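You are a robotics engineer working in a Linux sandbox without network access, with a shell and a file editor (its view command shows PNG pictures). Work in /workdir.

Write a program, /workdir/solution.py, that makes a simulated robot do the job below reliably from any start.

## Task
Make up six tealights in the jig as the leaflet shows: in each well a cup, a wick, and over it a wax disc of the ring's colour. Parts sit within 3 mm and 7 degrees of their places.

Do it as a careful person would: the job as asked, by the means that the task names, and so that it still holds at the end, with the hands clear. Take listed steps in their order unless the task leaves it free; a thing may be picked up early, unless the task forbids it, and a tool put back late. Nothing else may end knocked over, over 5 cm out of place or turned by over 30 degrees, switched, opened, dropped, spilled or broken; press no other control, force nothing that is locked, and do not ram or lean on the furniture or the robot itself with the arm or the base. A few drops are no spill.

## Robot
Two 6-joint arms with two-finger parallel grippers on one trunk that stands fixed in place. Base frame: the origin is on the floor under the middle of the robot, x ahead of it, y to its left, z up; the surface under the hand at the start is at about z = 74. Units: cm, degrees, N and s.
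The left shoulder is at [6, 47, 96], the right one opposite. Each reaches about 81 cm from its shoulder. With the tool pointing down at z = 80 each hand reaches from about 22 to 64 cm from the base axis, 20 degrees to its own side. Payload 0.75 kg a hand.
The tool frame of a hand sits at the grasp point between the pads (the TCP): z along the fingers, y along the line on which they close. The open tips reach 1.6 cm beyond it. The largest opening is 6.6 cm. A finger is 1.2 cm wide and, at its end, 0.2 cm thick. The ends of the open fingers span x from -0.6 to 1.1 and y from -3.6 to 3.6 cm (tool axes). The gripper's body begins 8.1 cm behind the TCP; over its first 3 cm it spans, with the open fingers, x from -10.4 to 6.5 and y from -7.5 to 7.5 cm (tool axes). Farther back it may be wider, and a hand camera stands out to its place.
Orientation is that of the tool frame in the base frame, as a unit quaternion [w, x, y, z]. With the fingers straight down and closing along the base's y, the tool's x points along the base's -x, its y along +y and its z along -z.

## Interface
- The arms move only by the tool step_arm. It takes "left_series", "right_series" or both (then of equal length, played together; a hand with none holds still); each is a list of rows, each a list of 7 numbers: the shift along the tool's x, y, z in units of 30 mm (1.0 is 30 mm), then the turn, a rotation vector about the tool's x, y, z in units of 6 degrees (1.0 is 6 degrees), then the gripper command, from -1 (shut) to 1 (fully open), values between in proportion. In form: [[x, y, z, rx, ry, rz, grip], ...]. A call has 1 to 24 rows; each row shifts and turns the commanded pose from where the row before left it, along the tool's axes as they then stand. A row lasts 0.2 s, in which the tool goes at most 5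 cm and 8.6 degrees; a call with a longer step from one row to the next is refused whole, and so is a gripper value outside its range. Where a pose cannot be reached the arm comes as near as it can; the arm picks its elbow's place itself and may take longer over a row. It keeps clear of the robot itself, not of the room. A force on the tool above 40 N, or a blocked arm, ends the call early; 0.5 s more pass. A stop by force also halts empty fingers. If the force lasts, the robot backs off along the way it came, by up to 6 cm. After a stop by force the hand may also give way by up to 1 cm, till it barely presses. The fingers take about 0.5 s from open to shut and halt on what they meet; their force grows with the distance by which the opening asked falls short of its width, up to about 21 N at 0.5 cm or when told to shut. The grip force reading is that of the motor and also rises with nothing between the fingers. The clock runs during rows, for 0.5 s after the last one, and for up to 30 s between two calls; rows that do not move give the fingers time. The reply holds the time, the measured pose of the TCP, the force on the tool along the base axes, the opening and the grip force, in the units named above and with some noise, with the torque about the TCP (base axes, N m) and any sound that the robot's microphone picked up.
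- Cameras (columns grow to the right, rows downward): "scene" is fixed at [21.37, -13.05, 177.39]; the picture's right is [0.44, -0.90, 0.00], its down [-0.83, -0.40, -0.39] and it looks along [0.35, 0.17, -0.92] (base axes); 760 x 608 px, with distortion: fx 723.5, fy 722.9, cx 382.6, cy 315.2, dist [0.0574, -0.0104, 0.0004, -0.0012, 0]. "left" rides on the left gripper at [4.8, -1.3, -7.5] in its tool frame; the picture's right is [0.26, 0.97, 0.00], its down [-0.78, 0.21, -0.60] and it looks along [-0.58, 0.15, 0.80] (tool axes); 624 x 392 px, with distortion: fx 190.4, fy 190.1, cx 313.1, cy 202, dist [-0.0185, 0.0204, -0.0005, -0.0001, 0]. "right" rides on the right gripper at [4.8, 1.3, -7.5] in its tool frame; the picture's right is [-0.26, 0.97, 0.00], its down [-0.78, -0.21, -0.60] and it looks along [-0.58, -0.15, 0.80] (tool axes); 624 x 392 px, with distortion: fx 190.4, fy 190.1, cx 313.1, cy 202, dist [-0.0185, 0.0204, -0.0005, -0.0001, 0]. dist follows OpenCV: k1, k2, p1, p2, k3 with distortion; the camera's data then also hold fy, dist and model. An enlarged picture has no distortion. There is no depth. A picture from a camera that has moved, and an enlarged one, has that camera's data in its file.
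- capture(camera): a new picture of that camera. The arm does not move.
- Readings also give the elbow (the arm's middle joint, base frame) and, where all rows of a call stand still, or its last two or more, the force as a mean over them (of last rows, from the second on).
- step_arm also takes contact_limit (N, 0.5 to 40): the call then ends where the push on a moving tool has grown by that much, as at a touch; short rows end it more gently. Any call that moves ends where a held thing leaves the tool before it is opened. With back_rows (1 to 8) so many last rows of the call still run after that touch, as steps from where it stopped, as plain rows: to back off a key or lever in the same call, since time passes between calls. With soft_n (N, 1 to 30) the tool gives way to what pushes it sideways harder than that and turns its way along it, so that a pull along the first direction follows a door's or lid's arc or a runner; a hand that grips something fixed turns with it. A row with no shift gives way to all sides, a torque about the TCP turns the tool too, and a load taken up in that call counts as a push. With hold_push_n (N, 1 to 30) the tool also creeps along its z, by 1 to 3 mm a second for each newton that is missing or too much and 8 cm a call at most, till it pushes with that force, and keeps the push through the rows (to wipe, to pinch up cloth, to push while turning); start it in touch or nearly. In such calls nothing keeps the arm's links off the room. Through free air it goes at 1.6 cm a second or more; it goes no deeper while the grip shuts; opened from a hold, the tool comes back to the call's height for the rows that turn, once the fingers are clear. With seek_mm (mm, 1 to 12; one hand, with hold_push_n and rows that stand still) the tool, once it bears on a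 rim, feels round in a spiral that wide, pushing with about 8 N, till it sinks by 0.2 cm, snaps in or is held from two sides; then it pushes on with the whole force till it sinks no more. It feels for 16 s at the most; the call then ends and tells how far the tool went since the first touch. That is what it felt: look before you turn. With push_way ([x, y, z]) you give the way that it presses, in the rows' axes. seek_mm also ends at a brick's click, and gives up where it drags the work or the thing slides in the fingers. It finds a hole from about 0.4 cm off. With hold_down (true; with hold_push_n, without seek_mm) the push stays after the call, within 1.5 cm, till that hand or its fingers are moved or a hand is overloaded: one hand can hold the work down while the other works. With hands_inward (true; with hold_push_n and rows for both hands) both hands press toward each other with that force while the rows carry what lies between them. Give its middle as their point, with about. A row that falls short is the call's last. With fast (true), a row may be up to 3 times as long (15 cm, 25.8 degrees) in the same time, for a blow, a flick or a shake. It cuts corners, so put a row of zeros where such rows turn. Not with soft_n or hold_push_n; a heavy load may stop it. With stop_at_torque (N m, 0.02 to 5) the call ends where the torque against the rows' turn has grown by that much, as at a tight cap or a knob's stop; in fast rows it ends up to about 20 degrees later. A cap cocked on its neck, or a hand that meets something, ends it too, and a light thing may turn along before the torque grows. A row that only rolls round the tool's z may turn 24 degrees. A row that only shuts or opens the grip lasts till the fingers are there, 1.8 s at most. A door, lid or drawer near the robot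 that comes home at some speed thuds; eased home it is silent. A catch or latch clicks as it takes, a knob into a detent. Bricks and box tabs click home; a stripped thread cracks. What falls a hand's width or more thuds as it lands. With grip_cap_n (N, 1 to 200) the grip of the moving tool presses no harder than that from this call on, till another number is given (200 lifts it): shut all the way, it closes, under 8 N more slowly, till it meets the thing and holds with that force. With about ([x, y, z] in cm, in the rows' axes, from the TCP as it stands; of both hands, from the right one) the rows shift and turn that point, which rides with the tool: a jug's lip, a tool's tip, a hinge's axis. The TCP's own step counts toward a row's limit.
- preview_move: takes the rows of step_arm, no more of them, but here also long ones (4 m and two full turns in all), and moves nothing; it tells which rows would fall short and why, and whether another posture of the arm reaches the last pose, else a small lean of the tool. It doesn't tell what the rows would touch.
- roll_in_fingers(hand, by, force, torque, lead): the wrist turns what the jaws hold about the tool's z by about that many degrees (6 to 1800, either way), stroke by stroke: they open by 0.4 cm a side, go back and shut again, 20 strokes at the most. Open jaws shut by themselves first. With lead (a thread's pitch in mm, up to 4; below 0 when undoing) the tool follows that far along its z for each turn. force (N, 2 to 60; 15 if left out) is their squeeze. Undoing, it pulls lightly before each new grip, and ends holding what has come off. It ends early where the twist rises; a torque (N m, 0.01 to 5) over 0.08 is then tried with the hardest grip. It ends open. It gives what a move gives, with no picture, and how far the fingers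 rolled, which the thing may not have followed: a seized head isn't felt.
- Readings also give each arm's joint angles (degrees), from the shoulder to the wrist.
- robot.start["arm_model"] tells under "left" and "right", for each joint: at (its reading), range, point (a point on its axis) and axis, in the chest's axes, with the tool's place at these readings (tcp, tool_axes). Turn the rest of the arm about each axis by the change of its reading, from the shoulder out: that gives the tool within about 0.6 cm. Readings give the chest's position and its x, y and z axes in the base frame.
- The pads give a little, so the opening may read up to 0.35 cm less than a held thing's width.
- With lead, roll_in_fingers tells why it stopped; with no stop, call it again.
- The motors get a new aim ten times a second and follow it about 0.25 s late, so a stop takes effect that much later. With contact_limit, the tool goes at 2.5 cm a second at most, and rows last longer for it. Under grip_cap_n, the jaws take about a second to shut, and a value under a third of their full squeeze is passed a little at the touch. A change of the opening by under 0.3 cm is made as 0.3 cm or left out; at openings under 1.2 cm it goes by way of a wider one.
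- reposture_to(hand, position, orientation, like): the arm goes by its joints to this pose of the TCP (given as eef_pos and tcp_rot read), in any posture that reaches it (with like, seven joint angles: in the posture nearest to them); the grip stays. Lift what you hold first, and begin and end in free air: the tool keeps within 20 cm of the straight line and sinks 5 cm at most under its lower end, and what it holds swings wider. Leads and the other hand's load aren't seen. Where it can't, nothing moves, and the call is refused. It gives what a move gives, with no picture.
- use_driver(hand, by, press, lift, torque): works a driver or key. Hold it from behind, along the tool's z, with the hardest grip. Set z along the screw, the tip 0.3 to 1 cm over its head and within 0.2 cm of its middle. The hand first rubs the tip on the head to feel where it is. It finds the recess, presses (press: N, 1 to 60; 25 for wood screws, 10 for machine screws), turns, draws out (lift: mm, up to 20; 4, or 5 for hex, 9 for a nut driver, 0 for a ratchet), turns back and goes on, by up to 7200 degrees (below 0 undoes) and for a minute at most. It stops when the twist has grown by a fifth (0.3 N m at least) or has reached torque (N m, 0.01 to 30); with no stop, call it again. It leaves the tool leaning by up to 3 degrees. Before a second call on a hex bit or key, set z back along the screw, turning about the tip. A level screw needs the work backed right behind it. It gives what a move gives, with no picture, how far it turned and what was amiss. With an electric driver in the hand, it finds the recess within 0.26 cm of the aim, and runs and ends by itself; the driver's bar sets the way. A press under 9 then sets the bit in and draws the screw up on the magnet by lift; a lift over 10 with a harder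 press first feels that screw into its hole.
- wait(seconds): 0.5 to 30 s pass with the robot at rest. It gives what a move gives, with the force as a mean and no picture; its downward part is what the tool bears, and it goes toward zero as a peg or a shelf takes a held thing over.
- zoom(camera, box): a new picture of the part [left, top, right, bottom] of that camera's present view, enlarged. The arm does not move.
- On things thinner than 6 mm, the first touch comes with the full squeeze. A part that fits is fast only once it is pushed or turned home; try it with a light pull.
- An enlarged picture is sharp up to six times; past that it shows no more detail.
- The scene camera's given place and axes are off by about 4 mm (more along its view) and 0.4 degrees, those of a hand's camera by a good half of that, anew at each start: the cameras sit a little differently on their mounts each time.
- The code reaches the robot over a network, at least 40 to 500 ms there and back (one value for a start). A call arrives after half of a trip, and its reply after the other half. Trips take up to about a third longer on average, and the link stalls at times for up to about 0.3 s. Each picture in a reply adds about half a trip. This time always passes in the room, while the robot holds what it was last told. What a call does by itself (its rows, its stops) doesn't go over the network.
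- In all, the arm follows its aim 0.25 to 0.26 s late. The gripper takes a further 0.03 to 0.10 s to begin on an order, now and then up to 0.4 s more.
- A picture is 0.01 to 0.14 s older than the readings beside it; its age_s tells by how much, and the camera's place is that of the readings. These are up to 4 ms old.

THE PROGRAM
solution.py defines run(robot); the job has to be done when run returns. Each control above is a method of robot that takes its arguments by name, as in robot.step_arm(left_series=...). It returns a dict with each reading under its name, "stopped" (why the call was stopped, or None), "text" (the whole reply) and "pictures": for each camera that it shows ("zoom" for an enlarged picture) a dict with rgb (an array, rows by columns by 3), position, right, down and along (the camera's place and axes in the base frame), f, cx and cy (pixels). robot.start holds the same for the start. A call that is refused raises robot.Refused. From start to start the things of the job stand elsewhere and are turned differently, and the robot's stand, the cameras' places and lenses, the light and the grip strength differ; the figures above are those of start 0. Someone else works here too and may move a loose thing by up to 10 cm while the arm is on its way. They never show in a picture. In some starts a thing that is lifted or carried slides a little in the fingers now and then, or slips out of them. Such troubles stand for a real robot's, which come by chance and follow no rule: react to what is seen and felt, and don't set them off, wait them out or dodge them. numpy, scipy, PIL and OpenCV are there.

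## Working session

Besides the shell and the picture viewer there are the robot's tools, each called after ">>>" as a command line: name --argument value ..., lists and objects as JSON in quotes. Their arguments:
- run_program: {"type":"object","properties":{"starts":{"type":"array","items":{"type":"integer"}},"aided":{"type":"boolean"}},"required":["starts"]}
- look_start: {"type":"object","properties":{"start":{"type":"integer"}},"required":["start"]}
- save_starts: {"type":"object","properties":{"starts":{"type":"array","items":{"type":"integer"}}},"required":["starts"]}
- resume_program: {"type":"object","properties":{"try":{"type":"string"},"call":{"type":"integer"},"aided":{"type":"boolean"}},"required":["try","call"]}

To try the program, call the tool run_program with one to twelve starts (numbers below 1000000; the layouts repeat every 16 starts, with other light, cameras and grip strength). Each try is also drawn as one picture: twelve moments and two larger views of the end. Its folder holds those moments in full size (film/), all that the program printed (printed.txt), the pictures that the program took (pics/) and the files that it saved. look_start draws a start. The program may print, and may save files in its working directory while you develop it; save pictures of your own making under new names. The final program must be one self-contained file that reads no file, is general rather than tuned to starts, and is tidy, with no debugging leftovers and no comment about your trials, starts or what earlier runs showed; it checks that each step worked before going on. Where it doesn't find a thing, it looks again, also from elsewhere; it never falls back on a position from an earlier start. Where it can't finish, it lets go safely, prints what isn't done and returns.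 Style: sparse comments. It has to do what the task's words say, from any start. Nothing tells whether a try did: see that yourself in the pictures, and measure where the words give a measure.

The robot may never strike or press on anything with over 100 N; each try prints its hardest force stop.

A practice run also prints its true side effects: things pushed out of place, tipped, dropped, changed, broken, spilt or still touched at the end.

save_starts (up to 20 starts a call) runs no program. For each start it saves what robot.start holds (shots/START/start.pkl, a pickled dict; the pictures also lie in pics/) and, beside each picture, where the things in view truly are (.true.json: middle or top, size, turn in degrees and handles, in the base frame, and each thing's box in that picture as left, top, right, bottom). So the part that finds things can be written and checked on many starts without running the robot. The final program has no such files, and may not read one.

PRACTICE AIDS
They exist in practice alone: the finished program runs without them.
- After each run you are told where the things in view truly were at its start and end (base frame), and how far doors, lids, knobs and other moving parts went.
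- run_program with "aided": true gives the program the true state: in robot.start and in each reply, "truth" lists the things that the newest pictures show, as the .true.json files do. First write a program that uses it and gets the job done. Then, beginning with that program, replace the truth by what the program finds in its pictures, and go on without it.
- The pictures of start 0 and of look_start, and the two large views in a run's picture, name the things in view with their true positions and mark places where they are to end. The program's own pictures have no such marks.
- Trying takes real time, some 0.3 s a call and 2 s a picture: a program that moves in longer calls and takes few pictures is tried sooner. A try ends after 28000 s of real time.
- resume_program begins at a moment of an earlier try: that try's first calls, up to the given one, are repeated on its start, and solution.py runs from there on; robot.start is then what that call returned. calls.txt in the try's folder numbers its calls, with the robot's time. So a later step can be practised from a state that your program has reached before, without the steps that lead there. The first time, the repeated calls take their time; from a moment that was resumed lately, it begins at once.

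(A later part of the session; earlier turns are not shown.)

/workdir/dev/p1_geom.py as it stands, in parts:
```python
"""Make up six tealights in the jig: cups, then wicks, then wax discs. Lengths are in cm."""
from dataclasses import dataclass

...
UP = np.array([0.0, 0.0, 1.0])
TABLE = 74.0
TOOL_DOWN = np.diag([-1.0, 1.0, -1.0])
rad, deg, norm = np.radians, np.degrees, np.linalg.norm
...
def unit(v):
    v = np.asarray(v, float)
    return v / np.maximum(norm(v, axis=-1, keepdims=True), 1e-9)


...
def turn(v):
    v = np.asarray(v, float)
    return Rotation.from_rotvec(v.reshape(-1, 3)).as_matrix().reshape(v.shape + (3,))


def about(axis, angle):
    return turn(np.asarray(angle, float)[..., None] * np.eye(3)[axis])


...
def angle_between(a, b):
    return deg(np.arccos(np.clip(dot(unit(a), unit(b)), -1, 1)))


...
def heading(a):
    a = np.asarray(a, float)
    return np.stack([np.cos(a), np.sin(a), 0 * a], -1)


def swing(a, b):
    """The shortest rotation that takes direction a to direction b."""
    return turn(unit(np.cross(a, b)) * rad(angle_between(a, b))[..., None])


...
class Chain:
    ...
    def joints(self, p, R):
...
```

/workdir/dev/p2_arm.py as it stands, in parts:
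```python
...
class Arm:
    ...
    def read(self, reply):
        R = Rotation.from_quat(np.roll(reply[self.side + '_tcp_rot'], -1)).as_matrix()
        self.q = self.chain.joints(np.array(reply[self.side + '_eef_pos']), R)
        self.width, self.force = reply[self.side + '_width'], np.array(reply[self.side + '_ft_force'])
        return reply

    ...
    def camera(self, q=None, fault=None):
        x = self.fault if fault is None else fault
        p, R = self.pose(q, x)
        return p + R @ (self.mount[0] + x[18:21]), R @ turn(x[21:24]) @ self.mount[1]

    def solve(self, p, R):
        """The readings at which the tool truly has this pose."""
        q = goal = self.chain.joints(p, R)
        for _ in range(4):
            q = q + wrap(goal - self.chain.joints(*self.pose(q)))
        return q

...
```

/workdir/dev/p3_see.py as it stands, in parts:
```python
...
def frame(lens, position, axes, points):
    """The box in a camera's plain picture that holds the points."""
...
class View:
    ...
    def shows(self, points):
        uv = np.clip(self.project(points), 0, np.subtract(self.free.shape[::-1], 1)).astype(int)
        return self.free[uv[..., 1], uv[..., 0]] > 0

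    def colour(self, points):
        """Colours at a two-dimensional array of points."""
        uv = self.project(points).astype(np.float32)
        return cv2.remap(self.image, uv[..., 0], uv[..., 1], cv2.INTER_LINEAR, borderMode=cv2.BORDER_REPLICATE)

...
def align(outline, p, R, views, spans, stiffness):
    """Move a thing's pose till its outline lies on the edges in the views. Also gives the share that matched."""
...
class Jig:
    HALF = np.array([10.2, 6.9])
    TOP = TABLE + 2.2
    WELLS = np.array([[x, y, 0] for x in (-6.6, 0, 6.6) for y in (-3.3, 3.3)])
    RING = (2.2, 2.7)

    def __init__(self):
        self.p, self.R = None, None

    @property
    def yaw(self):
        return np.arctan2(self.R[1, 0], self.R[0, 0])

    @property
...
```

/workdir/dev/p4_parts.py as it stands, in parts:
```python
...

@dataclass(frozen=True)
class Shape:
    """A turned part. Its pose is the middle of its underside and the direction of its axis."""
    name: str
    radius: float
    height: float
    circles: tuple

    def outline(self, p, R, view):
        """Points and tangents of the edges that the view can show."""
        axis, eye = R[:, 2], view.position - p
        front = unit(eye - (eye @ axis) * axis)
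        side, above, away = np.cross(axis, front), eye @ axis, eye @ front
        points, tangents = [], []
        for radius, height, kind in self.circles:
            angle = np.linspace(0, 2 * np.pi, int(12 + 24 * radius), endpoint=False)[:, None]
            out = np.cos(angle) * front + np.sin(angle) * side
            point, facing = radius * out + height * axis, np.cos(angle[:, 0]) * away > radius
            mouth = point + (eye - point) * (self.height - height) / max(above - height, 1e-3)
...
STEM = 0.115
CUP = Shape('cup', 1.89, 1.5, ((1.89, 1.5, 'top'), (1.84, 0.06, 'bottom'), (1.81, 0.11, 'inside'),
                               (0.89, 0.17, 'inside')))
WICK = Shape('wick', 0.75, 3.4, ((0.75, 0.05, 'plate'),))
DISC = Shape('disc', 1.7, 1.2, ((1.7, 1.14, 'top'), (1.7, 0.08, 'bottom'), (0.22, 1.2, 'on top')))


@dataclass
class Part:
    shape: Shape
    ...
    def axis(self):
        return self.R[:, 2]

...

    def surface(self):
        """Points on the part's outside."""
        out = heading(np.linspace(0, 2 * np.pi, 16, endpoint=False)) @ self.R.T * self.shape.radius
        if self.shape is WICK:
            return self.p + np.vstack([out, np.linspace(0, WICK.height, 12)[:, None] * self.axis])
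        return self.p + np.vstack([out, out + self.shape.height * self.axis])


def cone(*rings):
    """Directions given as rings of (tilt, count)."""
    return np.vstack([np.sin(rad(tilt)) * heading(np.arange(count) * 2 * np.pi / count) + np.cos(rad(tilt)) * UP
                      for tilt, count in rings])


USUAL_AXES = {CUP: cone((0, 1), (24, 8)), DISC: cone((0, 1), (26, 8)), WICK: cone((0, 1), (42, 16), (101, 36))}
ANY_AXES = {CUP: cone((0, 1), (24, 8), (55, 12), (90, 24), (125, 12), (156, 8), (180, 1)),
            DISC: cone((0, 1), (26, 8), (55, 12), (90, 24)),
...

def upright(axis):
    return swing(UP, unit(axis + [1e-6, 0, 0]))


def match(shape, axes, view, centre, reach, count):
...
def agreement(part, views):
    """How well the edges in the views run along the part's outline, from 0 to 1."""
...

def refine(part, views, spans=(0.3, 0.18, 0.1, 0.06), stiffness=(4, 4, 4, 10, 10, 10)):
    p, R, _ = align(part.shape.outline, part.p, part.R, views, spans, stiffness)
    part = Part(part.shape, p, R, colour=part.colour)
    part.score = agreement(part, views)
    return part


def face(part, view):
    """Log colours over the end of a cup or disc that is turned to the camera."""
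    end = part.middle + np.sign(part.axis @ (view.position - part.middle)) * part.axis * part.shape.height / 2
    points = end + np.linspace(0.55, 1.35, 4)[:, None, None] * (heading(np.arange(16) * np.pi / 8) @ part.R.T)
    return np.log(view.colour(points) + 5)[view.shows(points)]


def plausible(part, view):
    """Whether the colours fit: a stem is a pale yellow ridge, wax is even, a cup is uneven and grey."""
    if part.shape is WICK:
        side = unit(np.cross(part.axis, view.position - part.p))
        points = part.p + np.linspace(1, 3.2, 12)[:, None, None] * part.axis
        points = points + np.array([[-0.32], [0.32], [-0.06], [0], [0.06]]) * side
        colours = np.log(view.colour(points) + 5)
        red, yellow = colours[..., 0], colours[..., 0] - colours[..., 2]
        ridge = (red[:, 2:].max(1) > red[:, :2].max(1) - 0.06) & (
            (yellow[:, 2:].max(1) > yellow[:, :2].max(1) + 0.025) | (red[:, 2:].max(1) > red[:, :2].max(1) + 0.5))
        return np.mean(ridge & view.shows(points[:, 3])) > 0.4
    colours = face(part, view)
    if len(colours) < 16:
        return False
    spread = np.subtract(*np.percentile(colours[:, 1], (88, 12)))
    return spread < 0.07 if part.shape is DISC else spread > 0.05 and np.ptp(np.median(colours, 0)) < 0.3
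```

View /tmp/a.png

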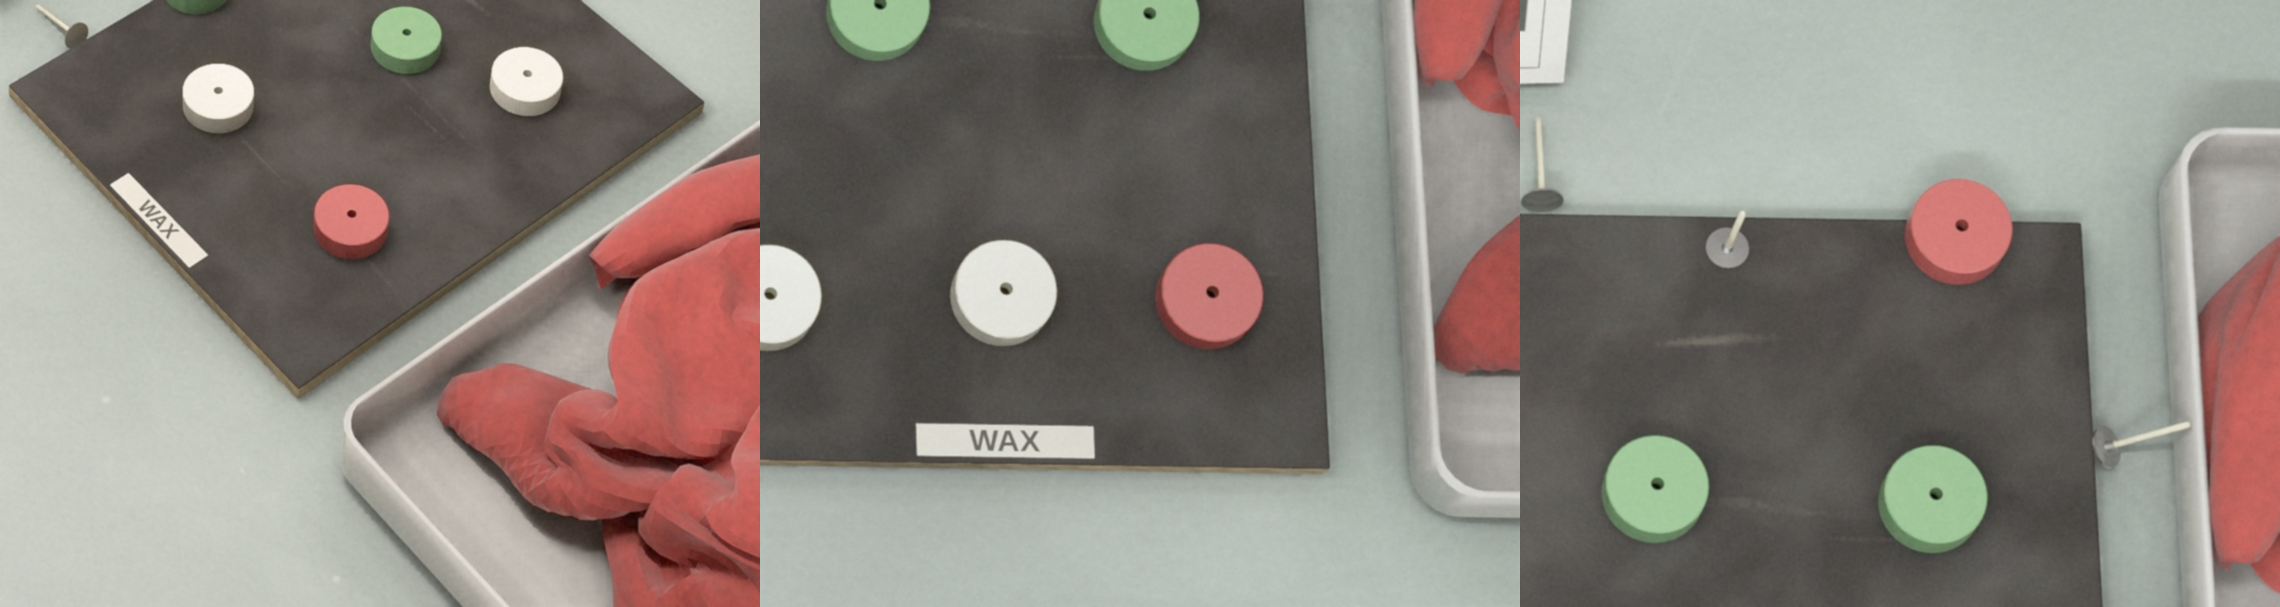

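```bash
cd /workdir && python3 - <<'E'
import re
s=open('dev/p4_parts.py').read()
a=s.index('    def surface(self):'); b=s.index('def cone(')
s=s[:a]+'''    def surface(self):
        """Points on the part's outside."""
        shape, out = self.shape, heading(np.arange(48) * np.pi / 24) @ self.R.T
        rings = {WICK: [(0, h) for h in np.linspace(0, WICK.height, 18)], CUP: [(CUP.radius, CUP.height)],
                 DISC: [(r, DISC.height) for r in np.linspace(DISC.radius, 0.3, 4)]}[shape]
        return self.p + np.vstack([r * out + h * self.axis for r, h in [(shape.radius, 0)] + rings])

    def carried(self, p, R):
        """The part moved from a thing's own frame into the base frame."""
        return replace(self, p=p + R @ self.p, R=R @ self.R)

    def relative(self, p, R):
        return self.carried(-R.T @ p, R.T)


'''+s[b:]
s=s.replace("""def upright(axis):
    return swing(UP, unit(axis + [1e-6, 0, 0]))""","""def upright(axis):
    \"\"\"A frame with this z axis and a level y axis.\"\"\"
    side = unit(np.cross(UP, axis + [1e-4, 0, 0]))
    return np.stack([np.cross(side, axis), side, axis], -1)""")
a=s.index('def refine('); 
s=s[:a]+'''def refine(part, views, spans=(0.3, 0.18, 0.1, 0.06), stiffness=(4, 4, 4, 10, 10, 10)):
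    p, R, _ = align(part.shape.outline, part.p, part.R, views, spans, stiffness)
    part = replace(part, p=p, R=R)
    return replace(part, score=agreement(part, views))


def face(part, view):
    """Log colours over the end of a cup or disc that is turned to the camera."""
    end = part.middle + np.sign(part.axis @ (view.position - part.middle)) * part.axis * part.shape.height / 2
    points = end + np.linspace(0.55, 1.35, 4)[:, None, None] * (heading(np.arange(16) * np.pi / 8) @ part.R.T)
    return np.log(view.colour(points) + 5)[view.shows(points)]


def colour_name(redness):
    return 'red' if redness > 0.22 else 'green' if redness < -0.14 else 'cream'


def plausible(part, view):
    """Whether the colours fit: a stem is a pale yellow ridge, wax is even, a cup is uneven and grey."""
    if part.shape is WICK:
        side = unit(np.cross(part.axis, view.position - part.p))
        points = part.p + np.linspace(1, 3.2, 12)[:, None, None] * part.axis
        points = points + np.array([[-1], [1], [-0.28], [0.28], [-0.06], [0], [0.06]]) * side
        colours = np.log(view.colour(points) + 5)[view.shows(points[:, 5])]
        red, yellow = colours[..., 0], colours[..., :2].mean(-1) - colours[..., 2]
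        brighter = red[:, 4:].max(1) - np.minimum(red[:, :2].max(1), red[:, 2:4].max(1))
        yellower = yellow[:, 4:].max(1) - yellow[:, 2:4].max(1)
        return len(colours) > 3 and np.mean((brighter > 0) & (yellower > 0.035)) > 0.4
    colours = face(part, view)
    if len(colours) < 16:
        return False
    spread = np.subtract(*np.percentile(colours[:, 1], (88, 12)))
    return spread < 0.08 if part.shape is DISC else spread > 0.08 and np.ptp(np.median(colours, 0)) < 0.3


def distinct(parts):
    """The best of each cluster of sightings."""
    kept = []
    for part in sorted(parts, key=lambda part: 0.08 * (part.tilt > 10) - part.score):
        if all(norm((part.middle - other.middle)[:2]) > 1.9 for other in kept):
            kept.append(part)
    return kept
'''
open('dev/p4_parts.py','w').write(s)
s=open('dev/p1_geom.py').read().replace('from dataclasses import dataclass','from dataclasses import dataclass, replace\nfrom itertools import product')
open('dev/p1_geom.py','w').write(s)
E
cat > dev/p5_plan.py <<'E'


# ---------------------------------------------------------------- the table

def lattice(*ranges):
    return np.array(list(product(*(np.linspace(a, b, int(abs(b - a) / 1.3) + 1) for a, b in ranges))))


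def finger_points():
    share = np.linspace(0, 1, 10)[:, None, None] ** 1.6
    rings = np.concatenate([FINGER[0] + share * (FINGER[1] - FINGER[0]), FINGER[2:], FINGER[None, 2:].mean(1)])
    return np.concatenate([rings, (rings[:, :2] + rings[:, 2:]) / 2], 1).reshape(-1, 3)


FINGER_POINTS = finger_points()
BODY_POINTS = np.vstack([lattice((-4, 4), (-7.5, 7.5), (-8.1, -8.1)), lattice((-10.4, -4), (-3, 3), (-8.1, -8.1)),
                         lattice((-14, -14), (-3, 3), (-11, -11)), lattice((5, 6.4), (-2.7, 2.7), (-7.2, -7.2))])


class Table:
    """A height map of the table, its two mats and whatever else stands on it."""
    PITCH, CORNER, CELLS = 0.2, np.array([14.0, -62.0]), (380, 620)
    MAT, MAT_TOP = np.array([13.0, 11.0]), TABLE + 0.9

    def __init__(self, view, jig):
        self.points = np.dstack([self.CORNER + np.indices(self.CELLS).transpose(1, 2, 0) * self.PITCH,
                                 np.full(self.CELLS, self.MAT_TOP)])
        x, y = self.points[..., 0], self.points[..., 1]
        photo = cv2.GaussianBlur(view.colour(self.points), (0, 0), 1) + 1
        seen = view.shows(self.points) & (x > 30) & (x < 82) & ~self.inside(jig.p, jig.R, jig.HALF + 2)
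        bare = np.median(photo[seen & (x < 38) & (abs(y) < 40)], axis=0)
        dark = np.where(photo.sum(-1) < 0.5 * bare.sum(), 1, -1).astype(np.float32) * seen
        self.floor = np.full(self.CELLS, TABLE)
        for _ in range(2):
            p, R, _ = align(self.mat_outline, *self.find_mat(dark), [view], (0.8, 0.5, 0.3), [1, 1, 1e5, 1e8, 1e8, 1])
            self.floor[self.inside(p, R, self.MAT)], dark[self.inside(p, R, self.MAT)] = self.MAT_TOP, -1
            seen &= ~self.inside(p, R, self.MAT + 1)
        tint = norm(photo / photo.sum(-1, keepdims=True) - bare / bare.sum(), axis=-1)
        other = cv2.morphologyEx(((tint > 0.018) & seen).astype(np.uint8), cv2.MORPH_CLOSE, np.ones((5, 5)))
        other = cv2.morphologyEx(other, cv2.MORPH_OPEN, np.ones((25, 25))) * (x > 38)
        depth = cv2.distanceTransform(other, cv2.DIST_L2, 3) * self.PITCH
        # Behind the mats the leaflet leans back; other large things are taken for trays.
        self.back = x[self.floor > TABLE].max() + 3.5
        self.fixed = np.maximum.reduce([self.floor, TABLE + 1.7 * (x - self.back),
                                        TABLE + other * (x < self.back) * np.clip(2.2 + 0.6 * depth, 3, 7)])
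        self.near = self.far = self.fixed

    def inside(self, p, R, half):
        return (abs((self.points - p) @ R[:, :2]) < half).all(-1)

    def find_mat(self, dark):
        small, best = np.ascontiguousarray(dark[::2, ::2]), (-np.inf,)
        offsets = (np.indices((101, 101)).transpose(1, 2, 0) - 50) * 2 * self.PITCH
        for yaw in rad(np.arange(-90, 90, 3)):
            beyond = (abs(offsets @ about(2, yaw)[:2, :2]) - self.MAT).max(-1)
            score = cv2.filter2D(small, -1, 2.0 * (beyond < 0) - (beyond < 2), borderType=cv2.BORDER_CONSTANT)
            i, j = np.unravel_index(score.argmax(), score.shape)
            best = max(best, (score[i, j], yaw, 2 * i, 2 * j))
        return self.points[best[2:]], about(2, best[1])

    def mat_outline(self, p, R, view):
        sides, t = heading(np.arange(4) * np.pi / 2)[:, None], np.linspace(-0.95, 0.95, 30)[:, None]
        tangents = np.cross(UP, sides) + 0 * t
        points = p + ((sides + t * tangents) * np.r_[self.MAT, 0]).reshape(-1, 3) @ R.T
        seen = view.shows(points)
        return points[seen], (tangents.reshape(-1, 3) @ R.T)[seen], np.ones(seen.sum())

    def cell(self, points):
        index = np.clip(np.round((points[..., :2] - self.CORNER) / self.PITCH), 0, np.subtract(self.CELLS, 1))
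        return tuple(np.moveaxis(index.astype(int), -1, 0))

    def heights(self, parts, jig=None):
        heights = self.fixed.copy()
        if jig:
            heights[self.inside(jig.p, jig.R, jig.HALF)] = jig.TOP
        for part in parts:
            points = part.surface()
            np.maximum.at(heights, self.cell(points), points[:, 2])
        return heights

    def gaps(self, heights):
        """Distance from each cell to the nearest thing on the table or to its front edge."""
        free = (heights <= TABLE) & (self.points[..., 0] > 20)
        return cv2.distanceTransform(free.astype(np.uint8), cv2.DIST_L2, 5) * self.PITCH

    def beware(self, heights):
        self.near, self.far = cv2.dilate(heights, np.ones((3, 3))) + 0.12, cv2.dilate(heights, np.ones((9, 9))) + 0.5

    def room(self, p, R, openings):
        """How far the hand stays above the heights to beware of, at each of these poses."""
        fingers = np.vstack([(FINGER_POINTS + [0, w / 2, 0]) * [1, side, 1] for w in openings for side in (-1, 1)])
        gaps = []
        for points, heights in ((fingers, self.near), (BODY_POINTS, self.far)):
            points = p[:, None] + points @ np.swapaxes(R, 1, 2)
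            gaps.append((points[..., 2] - heights[self.cell(points)]).min(1))
        return np.minimum(*gaps)


# ---------------------------------------------------------------- planning

def strain(arm, p, R):
    """How awkward these tool poses are for the arm; infinite where they are out of its reach."""
    cost, tilt = np.full(len(p), np.inf), angle_between(R[..., 2], -UP)
    near = (tilt < 66) & (arm.chain.margin(arm.chain.joints(p, R)) > -10)
    if near.any():
        q = arm.solve(p[near] + np.array([[UP * 0], [UP * 4]]), np.stack([R[near]] * 2))
        margin = arm.chain.margin(q).min(0)
        cost[near] = np.where(margin > 0, 3 / (abs(margin) + 1.5) + 0.4 * q[0, :, 5] ** 2 + 0.4 * q[0, :, 3] ** 2
                              + (tilt[near] / 45) ** 2, np.inf)
    return cost


def leans():
    """Tool orientations leaning every way, each with the hand camera on its low side or on the side of -x."""
    return swing(-UP, -cone((0.01, 1), *((tilt, 16) for tilt in range(6, 55, 6)))) @ TOOL_DOWN


def holds(shape):
    """Ways to hold a part: tool poses in its frame, closing along its y, and the drawback of each."""
    rows = []
    for lean in np.arange(-150, 151, 7.5):
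        R, slant = about(1, -rad(lean)) @ TOOL_DOWN, min(abs(lean), 180 - abs(lean))
        if shape is WICK:
            for height, depth in product((1.0, 1.4, 1.8, 2.3), (0.15, 0.3)):
                p = height * UP - (1.6 - depth) * R[:, 2]
                foot = (np.linspace([-0.75, 0, 0.1], [0.75, 0, 0.1], 7) - p) @ R
                if not np.any((foot[:, 2] < 1.8) & (abs(foot[:, 0]) < 1.2 - 0.28 * foot[:, 2])):
                    rows.append((p, R, (lean / 30) ** 2 + 2.3 - height + 6 * (0.3 - depth)))
        elif slant > 55:
            rows.append((shape.height / 2 * UP - 1.25 * R[:, 2], R, (lean / 25) ** 2))
        else:
            for spare in (0, 0.18):
                aside = 0.35 * min(slant / 25, 1)
                height = shape.uncovered + spare + (0.6 - aside) * np.sin(rad(slant))
                height = height if abs(lean) < 90 else shape.height - height
                rows.append((height * UP - R @ [-np.sign(R[2, 0]) * aside, 0, 1.6], R, (lean / 25) ** 2 + 8 * spare))
    return tuple(np.array(column) for column in zip(*rows))


def grasps(arm, table, part, openings, slack):
    """Every hold turned round the part's axis, as tool poses with their costs."""
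    p, R, _ = holds(part.shape)
    spins = upright(part.axis) @ about(2, rad(np.arange(0, 360, 10 if part.tilt > 10 else 15)))
    p, R = part.p + p @ np.swapaxes(spins, 1, 2), spins[:, None] @ R
    cost = strain(arm, p.reshape(-1, 3), R.reshape(-1, 3, 3)).reshape(p.shape[:2])
    fit = np.isfinite(cost)
    room = table.room(p[fit], R[fit], openings)
    cost[fit] += np.where(room > -slack, 0.6 * np.exp(-np.maximum(room, 0) / 0.3) + 40 * np.maximum(-room, 0), np.inf)
    return p, R, cost


def deliveries(held, goal, tilt=0.0):
    """Tool poses that bring the held part's underside to the goal's, upright but for the tilt that spares the wrist."""
    R = swing(held.axis, goal.axis) if held.axis @ goal.axis > 0 else swing(TOOL_DOWN @ held.axis, goal.axis) @ TOOL_DOWN
    R = turn(unit(np.cross(R[:, 2], -UP)) * rad(tilt)) @ R
    R = turn(rad(np.arange(0, 360, 10))[:, None] * goal.axis) @ R
    return goal.p - R @ held.p, R


def strokes(state, contacts, normals, steps):
    """Where the jig slides (x, y, yaw) under fingertips that go along the normals from the contacts in its frame."""
    p, yaw = state[:, None, :2] @ [1, 1j] + 0 * contacts, state[:, None, 2] + 0 * contacts.real
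    way, path = normals * np.exp(1j * yaw) * Jig.STEP, []
    for _ in range(steps):
        lever = contacts * np.exp(1j * yaw)
        shift = (Jig.GYRATION ** 2 * way + lever * (way * lever.conj()).real) / (Jig.GYRATION ** 2 + abs(lever) ** 2)
        p, yaw = p + shift, yaw + (shift * lever.conj()).imag / Jig.GYRATION ** 2
        path.append(np.stack([p.real, p.imag, yaw], -1))
    return np.stack(path, 2)
E
python3 - <<'E'
s=open('/workdir/dev/p4_parts.py').read()
s=s.replace("""    height: float
    circles: tuple
""","""    height: float
    circles: tuple
    uncovered: float
    opening: float
    squeeze: float
""")
a=s.index("CUP = Shape("); b=s.index("@dataclass\nclass Part")
s=s[:a]+"""CUP = Shape('cup', 1.89, 1.5, ((1.89, 1.5, 'top'), (1.84, 0.06, 'bottom'), (1.81, 0.11, 'inside'),
                               (0.89, 0.17, 'inside')), uncovered=0.62, opening=5.0, squeeze=4)
WICK = Shape('wick', 0.75, 3.4, ((0.75, 0.05, 'plate'),), uncovered=0, opening=1.4, squeeze=8)
DISC = Shape('disc', 1.7, 1.2, ((1.7, 1.14, 'top'), (1.7, 0.08, 'bottom'), (0.22, 1.2, 'on top')),
             uncovered=0.5, opening=4.6, squeeze=8)


"""+s[b:]
s=s.replace("@dataclass(frozen=True)\nclass Shape","@dataclass(eq=False)\nclass Shape").replace("@dataclass\nclass Part","@dataclass(eq=False)\nclass Part")
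open('/workdir/dev/p4_parts.py','w').write(s)
s=open('/workdir/dev/p3_see.py').read()
s=s.replace("    RING = (2.2, 2.7)\n","    RING, DEPTH = (2.2, 2.7), 0.65\n    GYRATION, STEP = 6.5, 0.75\n")
open('/workdir/dev/p3_see.py','w').write(s)
E
```

```text
(no output)
```

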